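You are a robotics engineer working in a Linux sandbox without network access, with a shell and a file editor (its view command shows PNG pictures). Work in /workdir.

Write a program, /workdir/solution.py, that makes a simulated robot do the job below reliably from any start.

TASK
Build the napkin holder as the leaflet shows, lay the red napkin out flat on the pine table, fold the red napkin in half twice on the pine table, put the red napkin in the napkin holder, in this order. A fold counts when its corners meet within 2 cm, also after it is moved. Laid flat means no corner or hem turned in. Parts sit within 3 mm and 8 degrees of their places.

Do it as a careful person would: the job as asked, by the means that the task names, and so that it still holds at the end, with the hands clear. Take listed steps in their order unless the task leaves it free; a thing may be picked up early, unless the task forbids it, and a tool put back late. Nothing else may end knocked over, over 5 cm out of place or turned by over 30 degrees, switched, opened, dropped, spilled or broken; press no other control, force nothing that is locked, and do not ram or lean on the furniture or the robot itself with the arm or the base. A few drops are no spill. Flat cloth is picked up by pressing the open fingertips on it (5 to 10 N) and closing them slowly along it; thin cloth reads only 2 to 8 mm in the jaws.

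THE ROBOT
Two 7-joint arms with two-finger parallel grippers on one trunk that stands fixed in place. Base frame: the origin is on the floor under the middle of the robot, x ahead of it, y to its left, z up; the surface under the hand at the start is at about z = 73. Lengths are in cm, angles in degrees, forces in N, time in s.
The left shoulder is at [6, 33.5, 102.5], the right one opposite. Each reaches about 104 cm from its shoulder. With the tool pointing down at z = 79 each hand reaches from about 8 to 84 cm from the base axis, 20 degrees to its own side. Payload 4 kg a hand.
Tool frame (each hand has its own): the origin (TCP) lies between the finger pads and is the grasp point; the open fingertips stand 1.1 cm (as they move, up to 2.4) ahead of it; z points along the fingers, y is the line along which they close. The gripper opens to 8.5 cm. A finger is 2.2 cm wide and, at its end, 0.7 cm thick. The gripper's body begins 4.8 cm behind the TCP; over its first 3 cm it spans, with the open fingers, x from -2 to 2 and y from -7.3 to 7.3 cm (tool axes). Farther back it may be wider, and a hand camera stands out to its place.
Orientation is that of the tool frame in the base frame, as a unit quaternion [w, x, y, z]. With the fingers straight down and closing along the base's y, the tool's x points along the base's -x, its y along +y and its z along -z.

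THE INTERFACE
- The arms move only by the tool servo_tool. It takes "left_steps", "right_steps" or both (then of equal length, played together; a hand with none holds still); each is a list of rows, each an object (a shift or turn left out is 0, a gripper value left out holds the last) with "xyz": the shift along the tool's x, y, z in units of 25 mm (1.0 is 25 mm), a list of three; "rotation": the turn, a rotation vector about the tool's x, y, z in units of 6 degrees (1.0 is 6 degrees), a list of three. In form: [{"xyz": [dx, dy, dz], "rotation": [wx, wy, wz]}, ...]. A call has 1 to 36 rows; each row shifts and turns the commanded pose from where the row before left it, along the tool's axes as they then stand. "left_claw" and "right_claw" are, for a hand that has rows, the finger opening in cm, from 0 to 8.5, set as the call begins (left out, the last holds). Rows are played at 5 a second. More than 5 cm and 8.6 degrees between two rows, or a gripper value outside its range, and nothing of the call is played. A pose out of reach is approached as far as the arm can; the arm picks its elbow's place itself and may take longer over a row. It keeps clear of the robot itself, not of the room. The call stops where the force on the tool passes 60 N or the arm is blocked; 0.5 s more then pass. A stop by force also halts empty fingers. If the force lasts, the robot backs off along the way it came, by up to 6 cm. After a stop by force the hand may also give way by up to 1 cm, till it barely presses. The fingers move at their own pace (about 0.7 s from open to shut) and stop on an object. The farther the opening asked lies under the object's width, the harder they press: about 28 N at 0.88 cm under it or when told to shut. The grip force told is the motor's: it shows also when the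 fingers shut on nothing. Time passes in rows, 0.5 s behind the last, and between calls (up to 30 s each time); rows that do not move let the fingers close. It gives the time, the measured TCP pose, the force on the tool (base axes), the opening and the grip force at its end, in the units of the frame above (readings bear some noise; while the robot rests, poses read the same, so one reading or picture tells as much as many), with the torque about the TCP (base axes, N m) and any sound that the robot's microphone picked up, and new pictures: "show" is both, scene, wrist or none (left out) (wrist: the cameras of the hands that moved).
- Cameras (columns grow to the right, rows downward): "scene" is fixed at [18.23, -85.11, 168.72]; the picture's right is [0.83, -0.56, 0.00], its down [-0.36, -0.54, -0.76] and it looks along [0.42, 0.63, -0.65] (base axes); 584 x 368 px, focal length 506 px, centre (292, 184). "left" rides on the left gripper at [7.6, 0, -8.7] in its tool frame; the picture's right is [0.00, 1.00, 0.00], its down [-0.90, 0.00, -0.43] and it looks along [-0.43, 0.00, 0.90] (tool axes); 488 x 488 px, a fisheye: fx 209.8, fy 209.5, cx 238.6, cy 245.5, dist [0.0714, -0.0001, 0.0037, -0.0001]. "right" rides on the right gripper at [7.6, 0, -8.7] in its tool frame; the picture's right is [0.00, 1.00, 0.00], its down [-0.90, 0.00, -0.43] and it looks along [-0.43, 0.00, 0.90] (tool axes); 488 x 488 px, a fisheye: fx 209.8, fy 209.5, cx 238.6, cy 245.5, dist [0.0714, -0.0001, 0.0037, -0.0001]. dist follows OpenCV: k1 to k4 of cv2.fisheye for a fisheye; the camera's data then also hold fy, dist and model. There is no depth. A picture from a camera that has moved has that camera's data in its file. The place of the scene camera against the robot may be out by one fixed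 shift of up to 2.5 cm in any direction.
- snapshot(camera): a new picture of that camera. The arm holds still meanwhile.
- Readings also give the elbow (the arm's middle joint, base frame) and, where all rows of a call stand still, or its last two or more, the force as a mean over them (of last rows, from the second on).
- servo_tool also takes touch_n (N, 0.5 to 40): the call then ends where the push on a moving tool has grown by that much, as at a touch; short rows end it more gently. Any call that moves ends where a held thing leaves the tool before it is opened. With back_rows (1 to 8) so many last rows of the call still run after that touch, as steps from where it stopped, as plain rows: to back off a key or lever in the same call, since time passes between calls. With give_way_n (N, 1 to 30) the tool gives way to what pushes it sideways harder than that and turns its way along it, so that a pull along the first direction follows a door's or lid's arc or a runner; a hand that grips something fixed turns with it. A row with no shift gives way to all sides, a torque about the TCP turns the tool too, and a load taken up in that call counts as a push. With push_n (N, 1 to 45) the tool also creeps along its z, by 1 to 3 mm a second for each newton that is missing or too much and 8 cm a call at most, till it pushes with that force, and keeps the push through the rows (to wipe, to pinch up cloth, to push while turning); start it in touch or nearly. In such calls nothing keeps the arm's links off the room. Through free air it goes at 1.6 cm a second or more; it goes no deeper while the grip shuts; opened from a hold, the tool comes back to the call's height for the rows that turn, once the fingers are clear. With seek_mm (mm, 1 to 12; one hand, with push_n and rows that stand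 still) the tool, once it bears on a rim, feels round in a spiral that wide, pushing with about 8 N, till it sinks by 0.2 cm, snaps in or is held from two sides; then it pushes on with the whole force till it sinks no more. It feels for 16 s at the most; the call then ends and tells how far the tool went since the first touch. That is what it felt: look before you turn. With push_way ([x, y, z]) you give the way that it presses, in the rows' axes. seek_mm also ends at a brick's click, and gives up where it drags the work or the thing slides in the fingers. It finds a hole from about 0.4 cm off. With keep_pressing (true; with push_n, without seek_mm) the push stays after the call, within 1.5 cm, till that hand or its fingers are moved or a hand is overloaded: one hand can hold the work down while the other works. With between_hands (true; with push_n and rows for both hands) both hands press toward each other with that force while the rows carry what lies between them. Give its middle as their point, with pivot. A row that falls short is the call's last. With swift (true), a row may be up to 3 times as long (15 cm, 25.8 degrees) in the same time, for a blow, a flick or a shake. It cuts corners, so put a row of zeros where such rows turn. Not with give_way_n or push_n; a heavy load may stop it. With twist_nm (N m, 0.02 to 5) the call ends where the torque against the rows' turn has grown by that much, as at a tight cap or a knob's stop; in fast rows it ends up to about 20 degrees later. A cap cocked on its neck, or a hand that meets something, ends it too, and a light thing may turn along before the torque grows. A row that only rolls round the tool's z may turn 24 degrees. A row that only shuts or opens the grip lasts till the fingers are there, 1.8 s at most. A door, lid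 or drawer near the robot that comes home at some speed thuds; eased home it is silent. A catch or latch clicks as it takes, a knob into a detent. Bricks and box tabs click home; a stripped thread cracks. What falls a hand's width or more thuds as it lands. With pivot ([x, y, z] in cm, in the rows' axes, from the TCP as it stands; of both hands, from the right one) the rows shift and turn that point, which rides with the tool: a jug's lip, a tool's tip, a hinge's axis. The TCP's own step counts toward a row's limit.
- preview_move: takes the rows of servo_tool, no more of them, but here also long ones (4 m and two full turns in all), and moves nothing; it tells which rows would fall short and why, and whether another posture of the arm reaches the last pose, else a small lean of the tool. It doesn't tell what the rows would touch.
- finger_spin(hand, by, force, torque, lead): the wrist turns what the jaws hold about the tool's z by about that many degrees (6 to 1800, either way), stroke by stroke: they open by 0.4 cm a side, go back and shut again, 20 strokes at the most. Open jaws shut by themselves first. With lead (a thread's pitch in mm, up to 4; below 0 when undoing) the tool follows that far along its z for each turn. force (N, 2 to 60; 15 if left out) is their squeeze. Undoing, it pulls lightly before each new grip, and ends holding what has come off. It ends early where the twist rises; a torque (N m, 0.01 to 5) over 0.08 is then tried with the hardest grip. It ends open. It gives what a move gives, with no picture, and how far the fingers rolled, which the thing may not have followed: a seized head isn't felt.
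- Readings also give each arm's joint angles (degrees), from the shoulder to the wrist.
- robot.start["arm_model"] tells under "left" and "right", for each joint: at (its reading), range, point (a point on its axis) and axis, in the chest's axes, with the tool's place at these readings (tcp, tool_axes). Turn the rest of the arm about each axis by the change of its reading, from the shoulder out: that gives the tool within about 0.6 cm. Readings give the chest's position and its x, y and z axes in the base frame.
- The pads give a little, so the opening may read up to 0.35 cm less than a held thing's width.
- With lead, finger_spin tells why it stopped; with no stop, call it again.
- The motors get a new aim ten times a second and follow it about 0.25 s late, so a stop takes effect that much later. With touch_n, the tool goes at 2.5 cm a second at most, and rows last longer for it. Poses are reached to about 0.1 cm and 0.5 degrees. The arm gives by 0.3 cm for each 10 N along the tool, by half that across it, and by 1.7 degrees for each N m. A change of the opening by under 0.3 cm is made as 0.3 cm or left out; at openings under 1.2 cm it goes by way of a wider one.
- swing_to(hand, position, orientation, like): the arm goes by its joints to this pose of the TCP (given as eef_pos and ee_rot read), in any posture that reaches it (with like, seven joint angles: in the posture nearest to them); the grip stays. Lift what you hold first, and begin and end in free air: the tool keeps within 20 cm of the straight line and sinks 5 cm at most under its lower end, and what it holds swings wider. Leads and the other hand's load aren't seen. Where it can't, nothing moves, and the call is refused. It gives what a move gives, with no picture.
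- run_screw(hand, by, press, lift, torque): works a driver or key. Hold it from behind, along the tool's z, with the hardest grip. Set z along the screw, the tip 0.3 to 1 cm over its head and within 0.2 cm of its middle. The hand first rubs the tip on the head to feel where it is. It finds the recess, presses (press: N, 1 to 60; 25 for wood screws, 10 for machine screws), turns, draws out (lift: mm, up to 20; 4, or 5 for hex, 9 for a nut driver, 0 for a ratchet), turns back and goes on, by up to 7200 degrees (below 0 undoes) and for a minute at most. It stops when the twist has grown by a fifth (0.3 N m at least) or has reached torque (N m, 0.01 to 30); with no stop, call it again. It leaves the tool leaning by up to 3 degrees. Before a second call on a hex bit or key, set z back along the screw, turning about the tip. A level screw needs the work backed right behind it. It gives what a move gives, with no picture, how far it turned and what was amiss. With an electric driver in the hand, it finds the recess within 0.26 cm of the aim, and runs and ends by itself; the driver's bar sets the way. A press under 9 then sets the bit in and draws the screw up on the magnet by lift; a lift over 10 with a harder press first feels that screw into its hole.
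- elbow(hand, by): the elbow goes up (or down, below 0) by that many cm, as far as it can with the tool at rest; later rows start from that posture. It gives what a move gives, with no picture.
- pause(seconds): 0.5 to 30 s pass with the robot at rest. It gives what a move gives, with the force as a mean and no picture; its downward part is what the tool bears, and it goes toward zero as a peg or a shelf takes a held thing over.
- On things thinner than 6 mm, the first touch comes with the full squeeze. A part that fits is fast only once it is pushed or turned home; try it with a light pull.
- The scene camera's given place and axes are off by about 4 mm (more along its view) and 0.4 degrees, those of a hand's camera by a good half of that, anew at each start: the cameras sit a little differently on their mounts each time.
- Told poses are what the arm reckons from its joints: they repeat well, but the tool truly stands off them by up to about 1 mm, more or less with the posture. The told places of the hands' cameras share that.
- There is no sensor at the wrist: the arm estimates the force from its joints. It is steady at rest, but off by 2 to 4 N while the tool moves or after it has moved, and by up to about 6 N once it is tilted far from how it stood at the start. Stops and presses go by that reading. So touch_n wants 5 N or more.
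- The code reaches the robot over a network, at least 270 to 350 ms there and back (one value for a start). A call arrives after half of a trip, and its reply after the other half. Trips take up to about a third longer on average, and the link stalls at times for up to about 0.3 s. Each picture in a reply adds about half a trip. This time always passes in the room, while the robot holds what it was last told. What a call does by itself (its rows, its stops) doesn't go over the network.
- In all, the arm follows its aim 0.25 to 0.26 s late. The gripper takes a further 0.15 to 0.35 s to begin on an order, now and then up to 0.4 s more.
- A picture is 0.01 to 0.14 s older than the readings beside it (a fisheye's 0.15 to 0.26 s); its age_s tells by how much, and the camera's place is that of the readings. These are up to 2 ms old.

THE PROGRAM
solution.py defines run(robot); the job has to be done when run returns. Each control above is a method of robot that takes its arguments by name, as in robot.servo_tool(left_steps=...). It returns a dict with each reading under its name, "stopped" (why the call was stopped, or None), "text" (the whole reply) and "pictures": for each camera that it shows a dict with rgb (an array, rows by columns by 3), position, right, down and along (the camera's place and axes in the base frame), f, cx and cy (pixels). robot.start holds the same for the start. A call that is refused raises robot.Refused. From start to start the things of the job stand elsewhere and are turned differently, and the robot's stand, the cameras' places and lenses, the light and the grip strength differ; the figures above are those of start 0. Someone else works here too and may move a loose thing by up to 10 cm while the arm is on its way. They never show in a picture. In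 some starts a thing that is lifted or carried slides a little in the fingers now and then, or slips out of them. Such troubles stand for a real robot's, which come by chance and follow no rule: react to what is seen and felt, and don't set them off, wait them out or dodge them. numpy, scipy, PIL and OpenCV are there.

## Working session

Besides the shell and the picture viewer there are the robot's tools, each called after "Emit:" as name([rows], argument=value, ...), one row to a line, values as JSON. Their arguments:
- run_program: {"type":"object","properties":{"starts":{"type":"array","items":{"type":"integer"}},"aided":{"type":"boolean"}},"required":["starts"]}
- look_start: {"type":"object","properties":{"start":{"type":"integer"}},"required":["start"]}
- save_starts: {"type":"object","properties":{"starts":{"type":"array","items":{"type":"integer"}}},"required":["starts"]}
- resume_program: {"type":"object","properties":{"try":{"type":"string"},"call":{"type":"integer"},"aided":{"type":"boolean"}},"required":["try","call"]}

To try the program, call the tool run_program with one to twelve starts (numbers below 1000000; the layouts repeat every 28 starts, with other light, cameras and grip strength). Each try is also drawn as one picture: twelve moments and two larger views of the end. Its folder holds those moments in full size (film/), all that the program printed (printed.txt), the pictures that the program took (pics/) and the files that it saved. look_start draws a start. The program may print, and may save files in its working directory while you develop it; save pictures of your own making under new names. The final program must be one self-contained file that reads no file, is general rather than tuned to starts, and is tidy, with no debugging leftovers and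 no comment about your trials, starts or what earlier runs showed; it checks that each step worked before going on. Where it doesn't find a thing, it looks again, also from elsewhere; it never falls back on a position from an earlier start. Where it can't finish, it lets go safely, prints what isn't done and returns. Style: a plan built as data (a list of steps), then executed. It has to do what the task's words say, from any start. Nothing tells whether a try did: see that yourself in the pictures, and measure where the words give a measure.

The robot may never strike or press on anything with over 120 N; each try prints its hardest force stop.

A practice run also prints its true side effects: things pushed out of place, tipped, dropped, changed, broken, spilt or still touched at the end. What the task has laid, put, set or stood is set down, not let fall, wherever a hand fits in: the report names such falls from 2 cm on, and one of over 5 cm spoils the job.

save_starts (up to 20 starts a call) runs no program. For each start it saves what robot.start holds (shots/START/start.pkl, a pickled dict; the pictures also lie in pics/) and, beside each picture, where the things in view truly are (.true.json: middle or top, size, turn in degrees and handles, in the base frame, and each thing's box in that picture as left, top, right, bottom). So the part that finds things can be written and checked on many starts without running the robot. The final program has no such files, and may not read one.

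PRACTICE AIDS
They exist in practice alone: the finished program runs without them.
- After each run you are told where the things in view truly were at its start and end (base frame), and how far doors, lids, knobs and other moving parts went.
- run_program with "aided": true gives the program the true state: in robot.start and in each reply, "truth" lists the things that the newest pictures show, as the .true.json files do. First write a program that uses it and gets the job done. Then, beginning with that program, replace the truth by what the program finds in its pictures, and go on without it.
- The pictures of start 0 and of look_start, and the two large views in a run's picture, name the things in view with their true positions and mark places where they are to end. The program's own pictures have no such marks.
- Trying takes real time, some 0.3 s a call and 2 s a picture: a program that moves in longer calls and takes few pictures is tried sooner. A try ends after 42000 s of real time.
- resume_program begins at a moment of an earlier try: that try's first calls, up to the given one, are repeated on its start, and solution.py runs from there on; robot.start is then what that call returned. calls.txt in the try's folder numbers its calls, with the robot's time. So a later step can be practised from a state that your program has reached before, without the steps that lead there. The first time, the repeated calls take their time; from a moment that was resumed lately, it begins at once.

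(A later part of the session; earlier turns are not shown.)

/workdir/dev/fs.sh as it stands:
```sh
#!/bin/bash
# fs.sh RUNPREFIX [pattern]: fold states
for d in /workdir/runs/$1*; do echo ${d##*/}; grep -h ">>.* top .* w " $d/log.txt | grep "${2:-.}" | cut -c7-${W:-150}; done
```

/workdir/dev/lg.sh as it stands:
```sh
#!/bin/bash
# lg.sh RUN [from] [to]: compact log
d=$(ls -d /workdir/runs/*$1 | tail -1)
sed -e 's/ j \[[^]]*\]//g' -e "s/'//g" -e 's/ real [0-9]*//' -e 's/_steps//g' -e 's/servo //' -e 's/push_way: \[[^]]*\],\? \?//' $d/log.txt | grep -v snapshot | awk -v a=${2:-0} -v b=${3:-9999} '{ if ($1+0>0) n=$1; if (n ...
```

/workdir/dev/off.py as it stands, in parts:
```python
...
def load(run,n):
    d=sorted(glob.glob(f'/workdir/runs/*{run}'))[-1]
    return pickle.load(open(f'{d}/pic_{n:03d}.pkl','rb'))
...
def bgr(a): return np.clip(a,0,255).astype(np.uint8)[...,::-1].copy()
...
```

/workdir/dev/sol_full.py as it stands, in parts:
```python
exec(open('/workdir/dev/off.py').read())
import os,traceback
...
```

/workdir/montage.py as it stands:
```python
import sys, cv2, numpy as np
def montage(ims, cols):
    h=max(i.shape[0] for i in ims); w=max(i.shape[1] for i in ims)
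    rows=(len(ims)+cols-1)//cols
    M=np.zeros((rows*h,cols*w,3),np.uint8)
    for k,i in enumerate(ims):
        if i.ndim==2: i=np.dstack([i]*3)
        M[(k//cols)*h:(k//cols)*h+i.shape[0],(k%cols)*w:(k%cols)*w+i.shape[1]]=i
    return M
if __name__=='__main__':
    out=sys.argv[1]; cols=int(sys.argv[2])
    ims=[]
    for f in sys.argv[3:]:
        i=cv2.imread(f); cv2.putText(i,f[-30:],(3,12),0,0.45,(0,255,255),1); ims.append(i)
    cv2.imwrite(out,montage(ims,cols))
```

Emit:
run_program(starts=[0,5,6,8,10,12,17,20,23,25], aided=true)

```text
start 0: the program ran to its end; ended at 888 s after 445 calls; force stops 0; side effects: none; picture: runs/041_start0/film.png
truly, at the start (base frame, cm): napkin holder middle [71.3, -5.6, 75.0], turned -99.0 degrees; long picket fence middle [77.6, -35.0, 76.3], turned 72.0 degrees; long picket fence middle [74.9, -29.2, 76.3], turned -99.0 degrees; long picket fence middle [69.8, -28.4, 76.3], turned -99.0 degrees; turned green tree middle [62.5, -31.9, 77.4], turned 30.0 degrees; turned green tree middle [66.7, -40.5, 76.2], turned 153.0 degrees; turned green tree middle [52.2, -18.6, 76.2], turned 127.0 degrees; turned green tree middle [56.4, -25.2, 77.4], turned 179.0 degrees; red napkin middle [89.1, 25.2, 74.4], its own corners [[91.4, 28.7, 73.1], [98.2, 23.6, 74.1], [93.4, 14.5, 73.3], [77.2, 32.9, 73.2]], 34% lying open; pine table top [64.9, -26.4, 73.0], turned -100.0 degrees; napkin holder top [71.3, -5.6, 75.8], turned -99.0 degrees; brown project board middle [70.0, -13.8, 73.6], turned -99.0 degrees
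truly, at the end (base frame, cm): napkin holder middle [71.1, -6.1, 75.0], turned -100.0 degrees; long picket fence middle [82.1, -8.1, 77.1], turned 80.0 degrees; long picket fence middle [73.1, 5.0, 77.1], turned 170.0 degrees; long picket fence middle [69.1, -17.1, 77.1], turned 170.0 degrees; turned green tree middle [84.1, 2.9, 78.2], turned 52.0 degrees; turned green tree middle [62.1, 6.9, 78.2], turned -94.0 degrees; turned green tree middle [58.0, -15.1, 78.2], turned 144.0 degrees; turned green tree middle [80.1, -19.1, 78.2], turned 169.0 degrees; red napkin middle [72.7, -6.1, 76.2], its own corners [[72.0, -0.4, 76.0], [65.5, 2.3, 76.6], [65.9, 2.6, 76.4], [65.9, 0.9, 76.5]], 26% lying open; pine table top [64.9, -26.4, 73.0], turned -100.0 degrees; napkin holder top [71.1, -6.1, 75.8], turned -100.0 degrees; brown project board middle [70.0, -13.8, 73.6], turned -99.0 degrees; green t-shirt middle [71.0, -64.9, 76.3], its own corners (two of the hem, then the upper outer ends) [[64.5, -64.4, 73.1], [69.3, -64.8, 73.1], [72.6, -75.3, 73.1], [67.0, -56.8, 73.1]], the middle of its top edge [78.5, -67.6, 73.2], 19% lying open
All steps are done.
SEATED 7 max 7.1 at -5.0 6.2 : 4.

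start 5: the program ran to its end; ended at 893 s after 429 calls; force stops 0; side effects: none; picture: runs/041_start5/film.png
truly, at the start (base frame, cm): napkin holder middle [62.9, -7.4, 75.0], turned -91.0 degrees; long picket fence middle [70.8, -43.3, 73.6], turned -159.0 degrees; long picket fence middle [57.2, -39.8, 76.0], turned 121.0 degrees; long picket fence middle [64.6, -30.3, 76.3], turned -91.0 degrees; turned green tree middle [74.4, -28.5, 77.4], turned 94.0 degrees; turned green tree middle [56.7, -26.8, 77.4], turned -174.0 degrees; turned green tree middle [45.0, -20.8, 76.2], turned -70.0 degrees; turned green tree middle [40.8, -32.4, 74.3], turned 117.0 degrees; red napkin middle [70.7, 29.2, 74.7], its own corners [[73.6, 33.2, 73.0], [77.6, 27.4, 75.1], [71.3, 16.2, 73.1], [62.1, 37.6, 73.8]], 32% lying open; pine table top [59.4, -28.7, 73.0], turned -91.0 degrees; napkin holder top [62.9, -7.4, 75.8], turned -91.0 degrees; brown project board middle [62.8, -15.7, 73.6], turned -91.0 degrees
truly, at the end (base frame, cm): napkin holder middle [62.8, -8.0, 75.0], turned -90.0 degrees; long picket fence middle [62.7, -19.2, 77.1], turned 0.0 degrees; long picket fence middle [74.0, -8.1, 77.1], turned -90.0 degrees; long picket fence middle [62.9, 3.2, 77.1], turned 180.0 degrees; turned green tree middle [74.1, 3.1, 78.2], turned 119.0 degrees; turned green tree middle [73.9, -19.3, 78.2], turned -164.0 degrees; turned green tree middle [51.7, 3.2, 78.2], turned -32.0 degrees; turned green tree middle [51.5, -19.1, 78.2], turned -132.0 degrees; red napkin middle [63.7, -8.3, 76.1], its own corners [[58.3, -1.5, 76.2], [55.7, -1.7, 76.8], [56.3, -1.3, 76.2], [55.9, -2.3, 76.8]], 26% lying open; pine table top [59.4, -28.7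, 73.0], turned -91.0 degrees; napkin holder top [62.8, -8.0, 75.8], turned -90.0 degrees; brown project board middle [62.8, -15.7, 73.6], turned -91.0 degrees; carton leaflet middle [66.9, 77.6, 86.3], turned -91.0 degrees
All steps are done.
SEATED 7 max 2.7 at -6.4 5.6 : 1.

start 6: the program ran to its end; ended at 2154 s after 884 calls; force stops 0; side effects: none; picture: runs/041_start6/film.png
truly, at the start (base frame, cm): napkin holder middle [68.2, -8.9, 75.0], turned -92.0 degrees; long picket fence middle [79.2, -29.3, 76.3], turned -56.0 degrees; long picket fence middle [65.0, -44.3, 75.7], turned -97.0 degrees; long picket fence middle [69.6, -31.8, 76.3], turned -92.0 degrees; turned green tree middle [60.5, -30.4, 77.4], turned -48.0 degrees; turned green tree middle [75.8, -37.3, 77.4], turned -90.0 degrees; turned green tree middle [46.4, -35.3, 76.2], turned -122.0 degrees; turned green tree middle [47.7, -27.6, 76.2], turned -96.0 degrees; red napkin middle [81.7, 31.3, 74.7], its own corners [[85.7, 34.0, 73.3], [87.1, 25.3, 73.1], [81.1, 24.4, 73.1], [73.5, 44.4, 73.2]], 33% lying open; pine table top [64.5, -30.1, 73.0], turned -92.0 degrees; napkin holder top [68.2, -8.9, 75.8], turned -92.0 degrees; brown project board middle [68.0, -17.2, 73.6], turned -92.0 degrees; green t-shirt middle [76.1, -67.4, 76.3], its own corners (two of the hem, then the upper outer ends) [[69.5, -67.8, 73.1], [74.4, -67.5, 73.1], [79.2, -77.5, 73.1], [70.9, -59.9, 73.1]], the middle of its top edge [83.9, -68.9, 73.2], 19% lying open
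truly, at the end (base frame, cm): napkin holder middle [68.0, -9.4, 75.0], turned -91.0 degrees; long picket fence middle [68.2, 1.8, 77.1], turned -1.0 degrees; long picket fence middle [79.2, -9.5, 77.1], turned 89.0 degrees; long picket fence middle [67.8, -20.6, 77.1], turned 180.0 degrees; turned green tree middle [56.6, -20.4, 78.2], turned 138.0 degrees; turned green tree middle [57.0, 2.0, 78.2], turned -52.0 degrees; turned green tree middle [79.4, 1.6, 78.2], turned -98.0 degrees; turned green tree middle [79.0, -20.7, 78.2], turned -89.0 degrees; red napkin middle [67.4, -9.2, 76.6], its own corners [[60.1, -2.2, 76.6], [59.5, -2.9, 76.3], [60.0, -2.1, 76.1], [60.1, -3.9, 76.9]], 24% lying open; pine table top [64.5, -30.1, 73.0], turned -92.0 degrees; napkin holder top [68.0, -9.4, 75.8], turned -91.0 degrees; brown project board middle [68.0, -17.2, 73.6], turned -92.0 degrees
All steps are done.
SEATED 7 max 2.0 at -8.5 5.8 : 0.

start 8: the program ran to its end; ended at 861 s after 412 calls; force stops 0; side effects: none; picture: runs/041_start8/film.png
truly, at the start (base frame, cm): napkin holder middle [66.1, -6.8, 75.0], turned -89.0 degrees; long picket fence middle [76.5, -41.9, 73.6], turned 163.0 degrees; long picket fence middle [63.2, -43.1, 75.1], turned -17.0 degrees; long picket fence middle [66.4, -27.4, 76.3], turned -113.0 degrees; turned green tree middle [74.7, -31.6, 77.4], turned 13.0 degrees; turned green tree middle [60.3, -33.5, 77.4], turned 37.0 degrees; turned green tree middle [45.5, -32.0, 76.2], turned 172.0 degrees; turned green tree middle [54.9, -24.3, 77.4], turned -127.0 degrees; red napkin middle [71.9, 26.6, 74.7], its own corners [[75.7, 28.3, 73.0], [77.5, 20.5, 73.1], [70.6, 19.1, 73.0], [63.1, 38.8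, 73.1]], 35% lying open; pine table top [63.5, -28.2, 73.0], turned -89.0 degrees; napkin holder top [66.1, -6.8, 75.8], turned -89.0 degrees; brown project board middle [66.3, -15.1, 73.6], turned -89.0 degrees
truly, at the end (base frame, cm): napkin holder middle [66.2, -7.2, 75.0], turned -88.0 degrees; long picket fence middle [66.4, -18.4, 77.1], turned 2.0 degrees; long picket fence middle [77.4, -6.9, 77.1], turned 91.0 degrees; long picket fence middle [65.9, 4.0, 77.1], turned -178.0 degrees; turned green tree middle [77.1, 4.3, 78.2], turned 42.0 degrees; turned green tree middle [54.7, 3.7, 78.2], turned 65.0 degrees; turned green tree middle [77.6, -18.1, 78.2], turned -170.0 degrees; turned green tree middle [55.3, -18.8, 78.2], turned -173.0 degrees; red napkin middle [67.3, -7.5, 76.1], its own corners [[64.3, -1.8, 76.0], [59.0, -0.8, 76.2], [59.3, -0.8, 75.9], [59.6, -2.2, 76.2]], 26% lying open; pine table top [63.5, -28.2, 73.0], turned -89.0 degrees; napkin holder top [66.2, -7.2, 75.8], turned -88.0 degrees; brown project board middle [66.4, -15.1, 73.6], turned -89.0 degrees; carton leaflet middle [66.6, 78.2, 86.3], turned -89.0 degrees
All steps are done.
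SEATED 7 max 5.4 at -5.5 5.5 : 3.

start 10: the program ran to its end; ended at 1575 s after 681 calls; force stops 0; side effects: napkin on the floor; picture: runs/041_start10/film.png
truly, at the start (base frame, cm): napkin holder middle [70.2, -6.6, 75.0], turned -97.0 degrees; long picket fence middle [79.7, -30.8, 76.3], turned -97.0 degrees; long picket fence middle [74.6, -30.1, 76.3], turned -97.0 degrees; long picket fence middle [62.2, -34.8, 76.3], turned 70.0 degrees; turned green tree middle [70.4, -31.0, 77.4], turned 180.0 degrees; turned green tree middle [66.4, -41.1, 76.2], turned -111.0 degrees; turned green tree middle [51.1, -16.2, 76.2], turned -163.0 degrees; turned green tree middle [46.0, -30.4, 74.3], turned -47.0 degrees; red napkin middle [78.8, 30.2, 74.7], its own corners [[81.5, 31.1, 73.1], [85.4, 23.4, 73.1], [77.6, 22.0, 73.1], [74.0, 44.0, 73.2]], 32% lying open; pine table top [64.5, -27.3, 73.0], turned -97.0 degrees; napkin holder top [70.2, -6.6, 75.8], turned -97.0 degrees; brown project board middle [69.2, -14.8, 73.6], turned -97.0 degrees
truly, at the end (base frame, cm): napkin holder middle [70.0, -7.2, 75.0], turned -97.0 degrees; long picket fence middle [81.1, -8.6, 77.1], turned -97.0 degrees; long picket fence middle [71.4, 3.9, 77.1], turned 173.0 degrees; long picket fence middle [68.6, -18.3, 77.1], turned 173.0 degrees; turned green tree middle [79.7, -19.7, 78.2], turned -174.0 degrees; turned green tree middle [60.3, 5.3, 78.2], turned -125.0 degrees; turned green tree middle [82.5, 2.5, 78.2], turned -140.0 degrees; turned green tree middle [57.5, -17.0, 78.2], turned 34.0 degrees; red napkin middle [37.8, 34.9, 1.0], its own corners [[46.6, 18.6, 0.1], [26.0, 36.5, 1.1], [31.6, 44.6, 0.1], [34.0, 41.7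, 1.0]], 40% lying open; pine table top [64.5, -27.3, 73.0], turned -97.0 degrees; napkin holder top [70.0, -7.2, 75.8], turned -97.0 degrees; brown project board middle [69.2, -14.8, 73.6], turned -97.0 degrees
lay the napkin out flat: the napkin isn't to be seen
lay the napkin out flat: the napkin isn't to be seen
lay the napkin out flat: the napkin isn't to be seen
Not done: lay the napkin out flat; fold the napkin in half; fold the napkin in half again; put the napkin in the holder; see that the holder is still complete
SEATED 7 0-3 15.3 -21.4 -0.9 | 1-

start 12: the program ran to its end; ended at 746 s after 353 calls; force stops 0; side effects: none; picture: runs/041_start12/film.png
truly, at the start (base frame, cm): napkin holder middle [69.9, -11.6, 75.0], turned -101.0 degrees; long picket fence middle [77.0, -44.2, 76.3], turned 93.0 degrees; long picket fence middle [69.5, -33.8, 76.3], turned 117.0 degrees; long picket fence middle [65.2, -45.9, 75.8], turned -71.0 degrees; turned green tree middle [57.2, -45.8, 76.2], turned -74.0 degrees; turned green tree middle [59.0, -37.0, 77.4], turned 108.0 degrees; turned green tree middle [49.5, -21.6, 76.2], turned -150.0 degrees; turned green tree middle [44.6, -29.9, 76.2], turned 140.0 degrees; red napkin middle [86.1, 19.6, 74.5], its own corners [[90.6, 21.0, 73.1], [91.4, 12.1, 74.5], [79.2, 6.1, 73.4], [80.7, 33.7, 73.1]], 39% lying open; pine table top [62.8, -31.9, 73.0], turned -101.0 degrees; napkin holder top [69.9, -11.6, 75.8], turned -101.0 degrees
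truly, at the end (base frame, cm): napkin holder middle [69.7, -12.2, 75.0], turned -102.0 degrees; long picket fence middle [67.3, -23.1, 77.1], turned 168.0 degrees; long picket fence middle [72.0, -1.2, 77.1], turned 168.0 degrees; long picket fence middle [80.7, -14.6, 77.1], turned 78.0 degrees; turned green tree middle [56.4, -20.8, 78.2], turned -51.0 degrees; turned green tree middle [78.3, -25.5, 78.2], turned 125.0 degrees; turned green tree middle [61.1, 1.2, 78.2], turned -105.0 degrees; turned green tree middle [83.0, -3.5, 78.2], turned -178.0 degrees; red napkin middle [70.6, -11.7, 76.3], its own corners [[66.1, -4.9, 76.3], [63.6, -4.5, 76.3], [64.3, -4.2, 76.0], [63.7, -4.6, 76.5]], 25% lying open; pine table top [62.8, -31.9, 73.0], turned -101.0 degrees; napkin holder top [69.7, -12.2, 75.8], turned -102.0 degrees; brown project board middle [68.3, -19.8, 73.6], turned -101.0 degrees
All steps are done.
SEATED 7 max 2.5 at -6.7 5.9 : 1.

start 17: the program ran to its end; ended at 777 s after 356 calls; force stops 0; side effects: none; picture: runs/041_start17/film.png
truly, at the start (base frame, cm): napkin holder middle [67.5, -6.1, 75.0], turned -92.0 degrees; long picket fence middle [79.4, -29.3, 76.3], turned -92.0 degrees; long picket fence middle [67.7, -24.1, 76.3], turned 172.0 degrees; long picket fence middle [69.4, -34.9, 76.3], turned -98.0 degrees; turned green tree middle [60.9, -44.2, 74.3], turned -175.0 degrees; turned green tree middle [78.1, -39.2, 76.2], turned 6.0 degrees; turned green tree middle [53.3, -32.8, 77.4], turned 175.0 degrees; turned green tree middle [47.5, -30.4, 76.2], turned -69.0 degrees; red napkin middle [69.3, 27.7, 74.6], its own corners [[74.2, 29.0, 73.1], [73.0, 20.4, 73.1], [67.6, 16.4, 73.1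], [62.0, 41.0, 73.1]], 35% lying open; pine table top [63.8, -27.3, 73.0], turned -92.0 degrees; napkin holder top [67.5, -6.1, 75.8], turned -92.0 degrees; brown project board middle [67.3, -14.4, 73.6], turned -92.0 degrees
truly, at the end (base frame, cm): napkin holder middle [67.2, -6.8, 75.0], turned -91.0 degrees; long picket fence middle [67.1, -18.0, 77.1], turned 179.0 degrees; long picket fence middle [78.4, -7.0, 77.1], turned -91.0 degrees; long picket fence middle [67.3, 4.4, 77.1], turned 179.0 degrees; turned green tree middle [55.8, -17.8, 78.2], turned -40.0 degrees; turned green tree middle [56.1, 4.5, 78.2], turned 50.0 degrees; turned green tree middle [78.2, -18.1, 78.2], turned -168.0 degrees; turned green tree middle [78.5, 4.2, 78.2], turned -47.0 degrees; red napkin middle [67.9, -7.3, 76.1], its own corners [[65.5, -1.5, 76.1], [60.3, -0.6, 76.1], [60.3, -0.2, 75.9], [60.1, -1.8, 76.2]], 26% lying open; pine table top [63.8, -27.3, 73.0], turned -92.0 degrees; napkin holder top [67.2, -6.8, 75.8], turned -91.0 degrees; brown project board middle [67.3, -14.4, 73.6], turned -92.0 degrees
All steps are done.
SEATED 7 max 5.4 at -6.1 4.9 : 4.

start 20: the program ran to its end; ended at 2018 s after 1118 calls; force stops 0; side effects: none; picture: runs/041_start20/film.png
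truly, at the start (base frame, cm): napkin holder middle [70.7, -9.8, 75.0], turned -85.0 degrees; long picket fence middle [86.6, -38.8, 76.3], turned 105.0 degrees; long picket fence middle [67.6, -37.8, 76.3], turned -160.0 degrees; long picket fence middle [76.3, -38.6, 76.3], turned 77.0 degrees; turned green tree middle [71.8, -29.2, 77.4], turned 150.0 degrees; turned green tree middle [70.3, -46.4, 76.2], turned 39.0 degrees; turned green tree middle [58.2, -28.2, 77.4], turned -66.0 degrees; turned green tree middle [55.6, -37.8, 76.2], turned 157.0 degrees; red napkin middle [76.3, 32.7, 74.6], its own corners [[79.4, 35.7, 73.1], [82.3, 28.3, 73.9], [74.1, 24.1, 73.1], [70.4, 44.3, 73.1]], 32% lying open; pine table top [69.5, -31.3, 73.0], turned -85.0 degrees; napkin holder top [70.7, -9.8, 75.8], turned -85.0 degrees
truly, at the end (base frame, cm): napkin holder middle [69.8, -9.6, 75.0], turned -84.0 degrees; long picket fence middle [71.0, -20.7, 77.1], turned -174.0 degrees; long picket fence middle [80.9, -8.4, 77.1], turned -84.0 degrees; long picket fence middle [68.6, 1.5, 77.1], turned 6.0 degrees; turned green tree middle [71.8, -29.2, 77.4], turned 150.0 degrees; turned green tree middle [78.5, -4.3, 77.1], turned 4.0 degrees; turned green tree middle [58.2, -28.2, 77.4], turned -66.0 degrees; turned green tree middle [55.6, -37.8, 76.2], turned 157.0 degrees; red napkin middle [76.3, 32.7, 74.6], its own corners [[79.4, 35.7, 73.1], [82.3, 28.3, 73.9], [74.1, 24.1, 73.1], [70.4, 44.3, 73.1]], 32% lying open; pine table top [69.5, -31.3, 73.0], turned -85.0 degrees; napkin holder top [69.8, -9.6, 75.8], turned -84.0 degrees; brown project board middle [71.5, -18.1, 73.6], turned -85.0 degrees; carton leaflet middle [65.6, 75.1, 86.3], turned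 -85.0 degrees
set a tree in the back left hole: a lying tree is out of reach
Not done: set a tree in the back left hole; set a tree in the back right hole; set a tree in the front left hole; set a tree in the front right hole; see that the holder is complete; lay the napkin out flat; fold the napkin in half; fold the napkin in half again; put the napkin in the holder; see that the holder is still complete
SEATED 3 0-1 -2.2 7.6 -0.8 | 3-2

start 23: the program ran to its end; ended at 871 s after 415 calls; force stops 0; side effects: none; picture: runs/041_start23/film.png
truly, at the start (base frame, cm): napkin holder middle [65.8, -10.0, 75.0], turned -91.0 degrees; long picket fence middle [78.0, -32.9, 76.3], turned -91.0 degrees; long picket fence middle [59.6, -39.5, 76.3], turned 88.0 degrees; long picket fence middle [64.8, -29.0, 76.3], turned -45.0 degrees; turned green tree middle [71.7, -48.1, 74.3], turned 176.0 degrees; turned green tree middle [65.8, -36.5, 77.4], turned 177.0 degrees; turned green tree middle [49.2, -21.0, 76.2], turned -165.0 degrees; turned green tree middle [44.3, -27.8, 76.2], turned -78.0 degrees; red napkin middle [77.7, 34.3, 74.4], its own corners [[80.5, 36.0, 73.1], [84.8, 29.6, 73.1], [78.6, 23.9, 73.1], [69.4, 45.2, 73.1]], 34% lying open; pine table top [62.6, -28.8, 73.0], turned -91.0 degrees; napkin holder top [65.8, -10.0, 75.8], turned -91.0 degrees; brown project board middle [65.7, -18.3, 73.6], turned -91.0 degrees
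truly, at the end (base frame, cm): napkin holder middle [65.7, -10.3, 75.0], turned -90.0 degrees; long picket fence middle [65.6, -21.5, 77.1], turned 180.0 degrees; long picket fence middle [65.8, 0.9, 77.1], turned 180.0 degrees; long picket fence middle [76.9, -10.4, 77.1], turned 90.0 degrees; turned green tree middle [76.8, -21.6, 78.2], turned -64.0 degrees; turned green tree middle [77.0, 0.8, 78.2], turned -151.0 degrees; turned green tree middle [54.6, 1.0, 78.2], turned -139.0 degrees; turned green tree middle [54.4, -21.5, 78.2], turned -77.0 degrees; red napkin middle [67.0, -11.1, 76.2], its own corners [[65.6, -5.9, 76.0], [58.6, -3.6, 76.0], [58.6, -3.4, 75.9], [61.2, -4.9, 76.0]], 27% lying open; pine table top [62.6, -28.8, 73.0], turned -91.0 degrees; napkin holder top [65.7, -10.3, 75.8], turned -90.0 degrees; brown project board middle [65.7, -18.3, 73.6], turned -91.0 degrees
All steps are done.
SEATED 7 max 7.4 at -4.9 5.5 : 4.

start 25: the program ran to its end; ended at 776 s after 375 calls; force stops 0; side effects: none; picture: runs/041_start25/film.png
truly, at the start (base frame, cm): napkin holder middle [63.3, -0.6, 75.0], turned -87.0 degrees; long picket fence middle [73.6, -23.9, 76.3], turned 28.0 degrees; long picket fence middle [60.3, -22.9, 76.3], turned 100.0 degrees; long picket fence middle [66.5, -23.2, 76.3], turned -87.0 degrees; turned green tree middle [70.1, -38.4, 74.3], turned -170.0 degrees; turned green tree middle [61.2, -36.3, 76.2], turned 165.0 degrees; turned green tree middle [54.5, -19.2, 77.4], turned -30.0 degrees; turned green tree middle [45.9, -25.3, 76.2], turned 12.0 degrees; red napkin middle [67.9, 32.5, 74.5], its own corners [[70.3, 36.4, 73.1], [75.3, 29.3, 73.4], [72.6, 20.1, 73.1], [56.8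, 39.3, 73.1]], 34% lying open; pine table top [61.2, -22.0, 73.0], turned -87.0 degrees; napkin holder top [63.3, -0.6, 75.8], turned -87.0 degrees; brown project board middle [63.7, -8.8, 73.6], turned -87.0 degrees
truly, at the end (base frame, cm): napkin holder middle [63.4, -1.1, 75.0], turned -87.0 degrees; long picket fence middle [74.6, -0.6, 77.1], turned 93.0 degrees; long picket fence middle [62.8, 10.1, 77.1], turned -177.0 degrees; long picket fence middle [63.9, -12.3, 77.1], turned -177.0 degrees; turned green tree middle [52.7, -12.8, 78.2], turned -55.0 degrees; turned green tree middle [51.7, 9.6, 78.2], turned -143.0 degrees; turned green tree middle [75.1, -11.7, 78.2], turned -36.0 degrees; turned green tree middle [74.0, 10.7, 78.2], turned 35.0 degrees; red napkin middle [63.5, -0.6, 76.2], its own corners [[59.6, 5.5, 76.4], [56.9, 6.0, 76.7], [55.3, 5.8, 76.1], [56.9, 3.1, 75.9]], 26% lying open; pine table top [61.2, -22.0, 73.0], turned -87.0 degrees; napkin holder top [63.4, -1.1, 75.8], turned -87.0 degrees; brown project board middle [63.7, -8.8, 73.6], turned -87.0 degrees; green t-shirt middle [75.7, -58.2, 76.3], its own corners (two of the hem, then the upper outer ends) [[69.2, -59.2, 73.1], [74.0, -58.5, 73.1], [79.5, -68.0, 73.1], [69.9, -51.2, 73.1]], the middle of its top edge [83.6, -59.2, 73.2], 19% lying open
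All steps are done.
SEATED 7 max 4.3 at -5.8 6.0 : 2.
```

```bash
cd /workdir; W=125 dev/fs.sh 041 '>> \(F1\|F2\|hang\|laid\|END\)' | sed -e 's/ top [0-9.]* w.*//'
```

```text
041_start0
F1 355 0-3 0.2 0.3 0.0 | 1-2 0.8 0.5 0.2
F2 383 max 5.8 at -19.1 31.0 : -3.5 0.9 0.3 | 2.2 -0.4 0.2 | 1.5 -0.9 0.1 | -0.2 0.4 0.3
hang 417 max 6.9 at -23.6 46.0 : 2.2 0.7 21.5 | -0.8 -0.2 27.3 | 0.3 -0.2 26.9 | -1.8 -0.3 27.1
laid 422 max 6.0 at -3.5 4.8 : 3.4 0.3 3.0 | -1.1 -0.1 6.1 | -0.5 0.5 5.7 | -1.7 -0.8 5.9
END 426 max 7.1 at -5.0 6.2 : 4.9 -1.0 3.0 | -2.0 0.7 3.6 | -1.6 1.0 3.4 | -1.3 -0.7 3.5
041_start10
F1 380 0-3 0.3 0.3 0.0 | 1-2 0.4 0.7 0.1
F2 408 max 6.2 at -20.2 31.4 : -3.5 0.7 0.3 | 2.5 -0.6 0.2 | 2.3 -1.1 0.1 | -1.3 1.0 0.2
hang 442 max 5.4 at -24.8 45.7 : 2.1 -0.0 22.9 | -1.0 -0.0 27.3 | -0.6 0.1 27.1 | -0.5 -0.1 25.8
laid 447 max 4.5 at -4.0 4.4 : 2.4 0.6 3.1 | -0.9 -0.4 6.0 | -0.9 -0.2 5.8 | -0.6 -0.0 4.5
END 451 max 6.2 at -5.2 5.2 : 4.0 -0.5 3.0 | -2.0 0.2 4.1 | -1.8 0.8 4.2 | -0.1 -0.4 3.5
041_start12
F1 259 0-3 0.0 0.0 0.4 | 1-2 0.8 0.4 0.0
F2 287 max 5.4 at -20.1 30.9 : -2.9 0.6 0.4 | 2.4 -0.3 0.2 | 1.6 -0.7 0.1 | -1.1 0.4 0.3
hang 321 max 2.7 at -25.6 45.5 : 1.0 0.0 25.8 | -0.5 0.0 27.4 | 0.3 0.1 26.6 | -0.9 -0.1 27.7
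laid 326 max 2.6 at -4.8 4.3 : 0.8 0.6 4.5 | -0.4 -0.3 6.1 | 0.1 0.2 5.3 | -0.6 -0.5 6.4
END 330 max 2.5 at -6.7 5.9 : 1.7 -0.0 3.3 | -0.8 -0.1 3.3 | -0.2 0.3 3.0 | -0.7 -0.2 3.5
041_start17
F1 266 0-3 0.1 0.4 0.0 | 1-2 0.2 0.5 0.1
F2 294 max 5.5 at -20.1 30.4 : -3.4 0.7 0.3 | 2.0 -0.1 0.2 | 1.7 -0.6 0.1 | -0.4 -0.0 0.3
hang 328 max 5.2 at -25.6 45.2 : 2.2 0.0 23.2 | -0.8 0.0 26.8 | -0.3 0.0 26.5 | -1.2 -0.1 27.2
laid 333 max 4.6 at -4.7 3.8 : 2.1 1.1 3.2 | -0.7 -0.4 5.6 | -0.5 -0.1 5.4 | -0.9 -0.7 6.1
END 337 max 5.4 at -6.1 4.9 : 4.0 -0.3 3.1 | -1.3 0.4 3.1 | -1.3 0.8 2.9 | -1.4 -0.8 3.2
041_start20
041_start23
F1 329 0-3 0.3 -0.1 0.0 | 1-2 0.4 0.3 0.0
F2 357 max 6.3 at -20.4 33.4 : -3.4 1.0 0.2 | 2.6 -0.8 0.2 | 2.2 -1.1 0.1 | -1.4 0.9 0.2
hang 391 max 6.5 at -24.6 47.7 : 1.9 -0.2 21.2 | -1.1 0.0 27.0 | -0.7 0.1 26.9 | -0.1 0.0 24.3
laid 396 max 5.4 at -3.3 4.4 : 3.2 -0.4 3.0 | -1.3 -0.2 5.9 | -1.3 0.0 5.9 | -0.6 0.5 3.3
END 400 max 7.4 at -4.9 5.5 : 4.6 -1.4 3.0 | -2.4 0.8 3.0 | -2.4 1.0 2.9 | 0.2 -0.4 3.0
041_start25
F1 285 0-3 -0.0 -0.6 1.1 | 1-2 -2.2 -0.3 0.2
F2 313 max 6.0 at -21.0 31.3 : -2.7 1.0 0.9 | 0.9 -1.1 0.4 | 3.0 -0.8 0.2 | -1.3 1.0 0.2
hang 347 max 4.0 at -24.5 45.8 : 1.8 0.0 24.3 | 0.9 -0.0 26.5 | -0.7 0.0 27.3 | -2.0 0.0 25.4
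laid 352 max 4.0 at -4.1 4.5 : 1.4 1.3 3.6 | 0.5 0.6 5.4 | -0.6 -0.5 6.2 | -1.4 -1.4 4.3
END 356 max 4.3 at -5.8 6.0 : 2.4 0.3 3.4 | -0.2 0.9 3.7 | -1.8 0.8 3.1 | -0.4 -2.0 2.9
041_start5
F1 339 0-3 0.4 0.3 0.6 | 1-2 0.7 0.6 0.0
F2 367 max 4.7 at -19.1 30.7 : -3.1 0.5 0.9 | 1.5 -0.1 0.1 | 0.9 -0.6 0.1 | 0.6 0.2 0.3
hang 401 max 3.2 at -25.4 45.6 : 1.3 0.0 25.2 | -0.6 -0.0 27.2 | 0.2 0.1 26.3 | -0.8 -0.1 27.6
laid 406 max 3.1 at -4.6 4.1 : 0.9 0.9 3.9 | -0.4 -0.4 5.8 | 0.1 0.2 5.0 | -0.5 -0.6 6.2
END 410 max 2.7 at -6.4 5.6 : 1.7 0.2 3.2 | -0.8 -0.0 3.8 | -0.3 0.4 3.2 | -0.6 -0.6 3.8
041_start6
F1 381 0-3 0.4 0.5 0.8 | 1-2 1.1 1.0 0.2
F2 409 max 1.9 at -18.7 30.2 : -0.6 -0.7 0.2 | 0.8 0.6 0.2 | -0.1 -0.4 0.1 | -0.1 0.4 1.4
hang 443 max 1.4 at -25.7 45.4 : 0.4 -0.0 27.6 | -0.7 0.0 27.3 | 0.7 0.1 27.0 | -0.4 -0.1 27.4
laid 448 max 1.3 at -5.1 4.0 : 0.3 0.3 6.6 | -0.5 -0.4 6.2 | 0.3 0.5 5.9 | -0.1 -0.3 6.3
END 452 max 1.4 at -7.5 6.4 : 0.0 0.5 3.2 | -0.5 -0.5 3.2 | -0.1 0.5 3.0 | 0.6 -0.4 3.9
F1 796 0-3 0.6 0.5 0.7 | 1-2 0.7 0.3 0.0
F2 822 max 1.9 at -18.8 30.1 : -0.2 -0.9 0.1 | 0.6 0.1 0.1 | -0.0 -0.2 0.1 | -0.4 0.9 0.6
hang 856 max 1.5 at -26.8 45.5 : 0.5 -0.0 28.3 | -0.3 0.1 27.7 | 0.5 0.1 27.2 | -0.7 -0.2 27.4
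laid 861 max 1.5 at -5.7 3.5 : 0.4 0.4 7.1 | -0.2 -0.2 6.5 | 0.3 0.4 6.0 | -0.4 -0.6 6.2
END 865 max 2.0 at -8.5 5.8 : 0.2 0.6 3.6 | -0.4 -0.1 3.3 | 0.1 0.7 3.1 | 0.2 -1.1 3.9
041_start8
F1 322 0-3 0.7 -0.2 0.0 | 1-2 0.6 0.4 0.0
F2 350 max 5.3 at -19.8 31.0 : -3.5 0.7 0.3 | 1.7 -0.2 0.2 | 1.1 -0.6 0.1 | 0.6 0.0 0.3
hang 384 max 4.9 at -25.6 45.5 : 1.9 -0.1 23.5 | -0.9 0.1 27.5 | -0.2 0.1 26.9 | -0.9 -0.0 27.4
laid 389 max 4.4 at -3.9 4.5 : 1.9 1.0 3.0 | -0.9 -0.5 6.1 | -0.4 0.0 5.5 | -0.7 -0.5 6.0
END 393 max 5.4 at -5.5 5.5 : 3.7 -0.5 3.0 | -1.5 0.6 3.2 | -1.2 0.6 2.9 | -1.0 -0.8 3.2
```

```bash
cd /workdir && W=125 dev/fs.sh 041 '>> \(held\)' | sed -e 's/ top [0-9.]* w/ /'; python - <<'E'
exec(open('/workdir/dev/off.py').read())
import re
ims=[]
for s in (0,17,23,6):
    L=open(f'/workdir/runs/041_start{s}/log.txt').read()
    n=[int(re.search(f'>> {t} (\\d+)',L).group(1)) for t in ('clamped','held','F2')]
    for k in (n[0]-5,*n):
        im=bgr(load(f'041_start{s}',k)[0]['left']['rgb'])[70:390,60:420].copy(); cv2.putText(im,f'{s}:{k}',(3,14),0,0.5,(0,255,255),1); ims.append(im)
cv2.imwrite('v/a.png',montage(ims,4))
E
```

```text
041_start0
held 378 max 6.1 at -19.2 31.0 : -3.7 0.9 0.3 | 2.3 -0.4 0.2 | 1.5 -0.9 0.1 | -0.1 0.4 0.3  [0.2, 3.52]
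041_start10
held 403 max 6.3 at -20.3 31.5 : -3.5 0.6 0.2 | 2.6 -0.7 0.2 | 2.3 -1.1 0.1 | -1.4 1.2 0.2  [0.19, 3.47]
041_start12
held 282 max 5.4 at -20.2 30.9 : -2.9 0.6 0.3 | 2.4 -0.3 0.2 | 1.7 -0.7 0.1 | -1.2 0.5 0.2  [0.2, 3.48]
041_start17
held 289 max 5.6 at -20.2 30.5 : -3.5 0.7 0.3 | 2.0 -0.1 0.2 | 1.8 -0.6 0.1 | -0.3 -0.1 0.3  [0.19, 3.51]
041_start20
041_start23
held 352 max 6.3 at -20.5 33.4 : -3.3 1.0 0.2 | 2.7 -0.8 0.2 | 2.3 -1.1 0.1 | -1.6 1.0 0.2  [0.2, 3.46]
041_start25
held 308 max 6.0 at -21.0 31.3 : -2.6 1.0 1.2 | 0.9 -1.1 0.4 | 3.1 -0.8 0.2 | -1.4 1.0 0.2  [0.2, 3.48]
041_start5
held 362 max 5.0 at -19.5 30.7 : -3.0 0.5 0.3 | 1.9 -0.1 0.1 | 1.3 -0.5 0.1 | -0.3 0.1 0.3  [0.2, 3.53]
041_start6
held 404 max 2.0 at -18.9 30.2 : -0.6 -0.6 0.2 | 1.0 0.6 0.2 | 0.0 -0.3 0.1 | -0.4 0.4 1.3  [0.19, 3.53]
held 817 max 1.8 at -19.0 30.1 : -0.3 -0.8 0.3 | 0.7 0.1 0.1 | 0.0 -0.1 0.1 | -0.4 0.9 0.9  [0.19, 3.5]
041_start8
held 345 max 5.4 at -20.2 31.0 : -3.2 0.7 0.3 | 2.1 -0.2 0.2 | 1.5 -0.6 0.1 | -0.5 -0.0 0.3  [0.2, 3.47]
```

View /workdir/v/a.png

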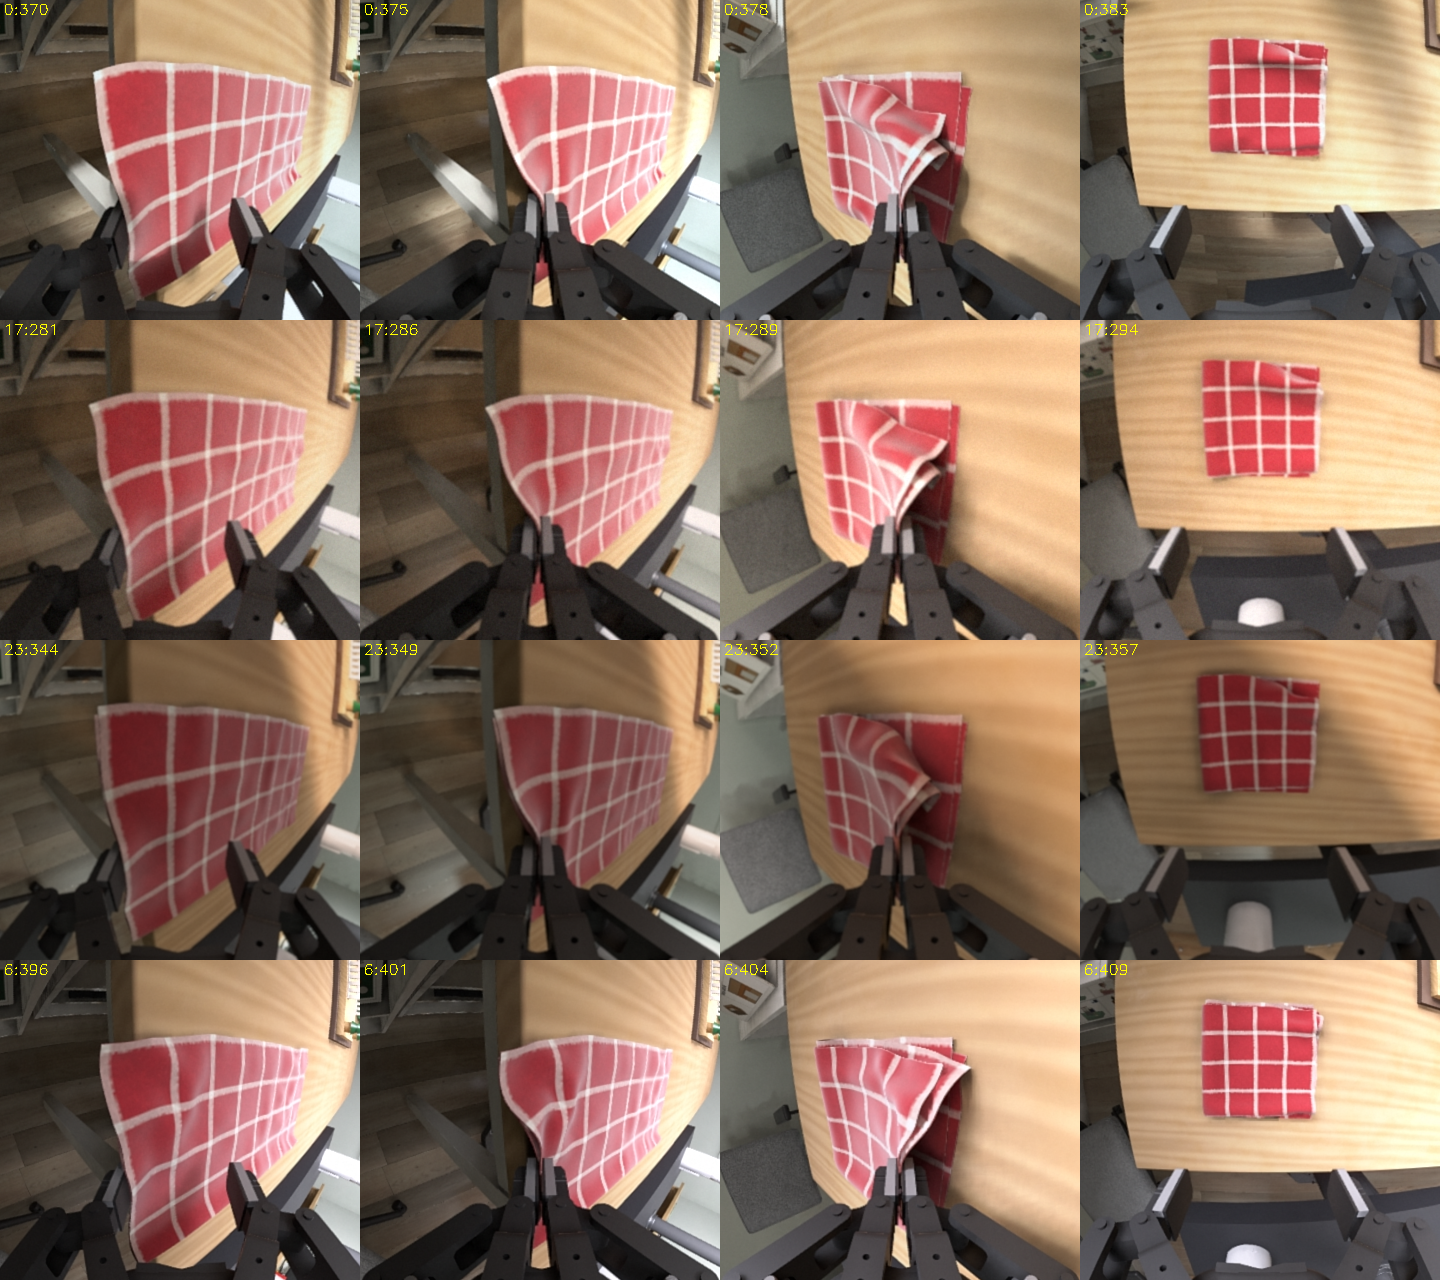

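```bash
cd /workdir && cat dev/res.py; W=130 dev/lg.sh 041_start23 329 345; sed -n '336,342p' runs/041_start23/calls.txt | cut -c1-100
```

```text
# head for resumed tests: true holder, stored mount
exec(open('/workdir/dev/off.py').read())
import os,json,random
START=int(os.getcwd().split('start')[-1].split('_')[0]); random.seed(START)
def resumed(robot,src):
    global SPY,FRAME
    SPY=spy=Spy(robot); rig=Rig(spy); b=Builder(rig); T=[]
    for f in glob.glob(f'/workdir/shots/{START%28}/**/*.true.json',recursive=True):
        j=json.load(open(f)); T+=j if isinstance(j,list) else j.get('things',[])
    h=[x for x in T if x['name']=='napkin holder' and 'centre' in x][0]
    FRAME=b.holder=b.frame=Holder(np.array(h['centre'][:2]),h['yaw']+90); b.filled=[*SLOTS,*HOLES]
    rig.mounts['left']=np.load(f'/workdir/runs/{src}_start{START}/mount.npy')
    s=Folder(rig,b); s.table=b.frame; spy.snapshot(camera='left')
    return spy,rig,b,s
330 {left: 4, left_claw: 8.5} t 685.6  | l [35.78, 43.07, 90.83] w 8.51 g 0.1 F [-2.8, 0.7, 0.1]
   >> jut 0.1 [1.3 9.6]
332 {left: 7, left_claw: 8.5} t 689.2  | l [39.34, 29.23, 78.04] w 8.51 g 0.2 F [-1.3, 0.1, -1.2]
   >> lies 704 1.0
334 {left: 3} t 691.2  | l [39.28, 29.08, 74.83] w 8.51 g 0.0 F [-1.2, 0.6, -1.3]
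335 {push_n: 8.0, left: 5} t 693.1  | l [39.33, 29.08, 74.22] w 8.55 g 0.4 F [-2.1, 1.2, 8.9]
336 {left: 9, push_n: 8.0} t 695.8  | l [41.09, 38.74, 74.2] w 8.61 g 1.3 F [-2.3, -1.9, 10.1]
337 {left: 4} t 697.4  | l [40.98, 38.85, 81.84] w 8.51 g 0.0 F [-1.5, -0.1, -2.4]
338 {left: 4, left_claw: 8.5} t 699.1  | l [35.97, 38.94, 93.28] w 8.51 g 0.0 F [-1.5, 1.4, -1.2]
   >> look 339 0.5 top 73.9 err [0.3, 0.1, 30.8, 30.9] box [15.  30.  15.2 30.3] [0.3 0.2 0.4 0.4] short 8.3
   >> jut 1.0 [-0.3 -0. ]
340 swing {hand: left, position: [41.08, 49.22, 87.43], orientation: [0.36, 0.93, -0.01, -0.0], like: [-24.0, 55.0, 34.0, 80.0, -5
341 {left: 3, left_claw: 6.0} t 705.2  | l [41.18, 54.74, 77.84] w 6.04 g 0.0 F [-1.8, -0.5, -3.2]
   >> lies 390 0.98
343 {left: 14, touch_n: 8} t 710.5  | l [41.15, 52.02, 75.88] w 6.04 g 0.1 F [-1.0, 0.3, -2.3]
345 {left: 1, left_claw: 4.5} t 712.6  | l [41.14, 52.64, 75.92] w 4.52 g 0.0 F [-1.0, -0.4, -3.6]
336 695.8 s servo_tool
337 697.4 s servo_tool
338 699.1 s servo_tool
339 699.4 s snapshot
340 703.5 s swing_to
341 705.2 s servo_tool
342 705.6 s snapshot
```

```bash
cd /workdir && grep ">>" runs/041_start20/log.txt | cut -c7-170 | sed -n '1,200p' | grep -n "STEP" ; grep ">>" runs/041_start20/log.txt | cut -c7-200 | awk '/back left hole/{f=1} f' | head -40
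```

```text
1:STEP find the holder's base
4:STEP set a fence in the back slot
85:STEP set a fence in the back slot
103:STEP set a fence in the left slot
110:STEP set a fence in the right slot
117:STEP set a tree in the back left hole
STEP set a tree in the back left hole
back left lean 20 5.6 0 0 0 0
close [0.0, 0.1, 0.0] y0 t0/0 m0.81
level rise 2.48
holder [-0.    0.02 -0.08] 0.87
inserted [ 0.1  -1.05  0.5 ] fell short
level rise -0.25
holder [-0.04  0.1  -0.02] 0.3
swing refused it found no way there; nothing moved
swing refused it found no way there; nothing moved
find holder 0.97 [ 0.15  0.07  0.15 -0.2  -0.13 -0.07] [69.8  -9.61]
level rise 3.61
holder [-0.01  0.03  0.01] 1.0
inserted [-0.04 -1.36  0.51] fell short
level rise -0.11
holder [ 0.02  0.03 -0.01] 0.4
swing refused it found no way there; nothing moved
swing refused it found no way there; nothing moved
find holder 0.95 [ 0.15  0.07  0.15 -0.2  -0.13 -0.07] [69.79 -9.66]
back left lean 20 5.6 0 0 0 0
close [-0.0, -0.0, -0.8] y0 t0/0 m0.79
level rise 2.99
holder [-0.    0.03  0.01] 0.93
inserted [ 0.06 -0.97  0.57] fell short
level rise -0.16
holder [-0.01  0.09 -0.02] 0.3
swing refused it found no way there; nothing moved
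swing refused it found no way there; nothing moved
find holder 0.98 [ 0.15  0.07  0.15 -0.2  -0.13 -0.07] [69.77 -9.63]
level rise 3.9
holder [0.03 0.01 0.01] 0.93
inserted [-0.01 -1.27  0.6 ] fell short
level rise -1.07
holder [-0.02  0.07  0.01] 0.35
swing refused it found no way there; nothing moved
swing refused it found no way there; nothing moved
find holder 0.96 [ 0.15  0.07  0.15 -0.2  -0.13 -0.07] [69.79 -9.66]
back left lean 20 5.6 0 0 0 0
close [0.0, 0.0, -0.8] y0 t0/0 m0.79
level rise 3.63
```

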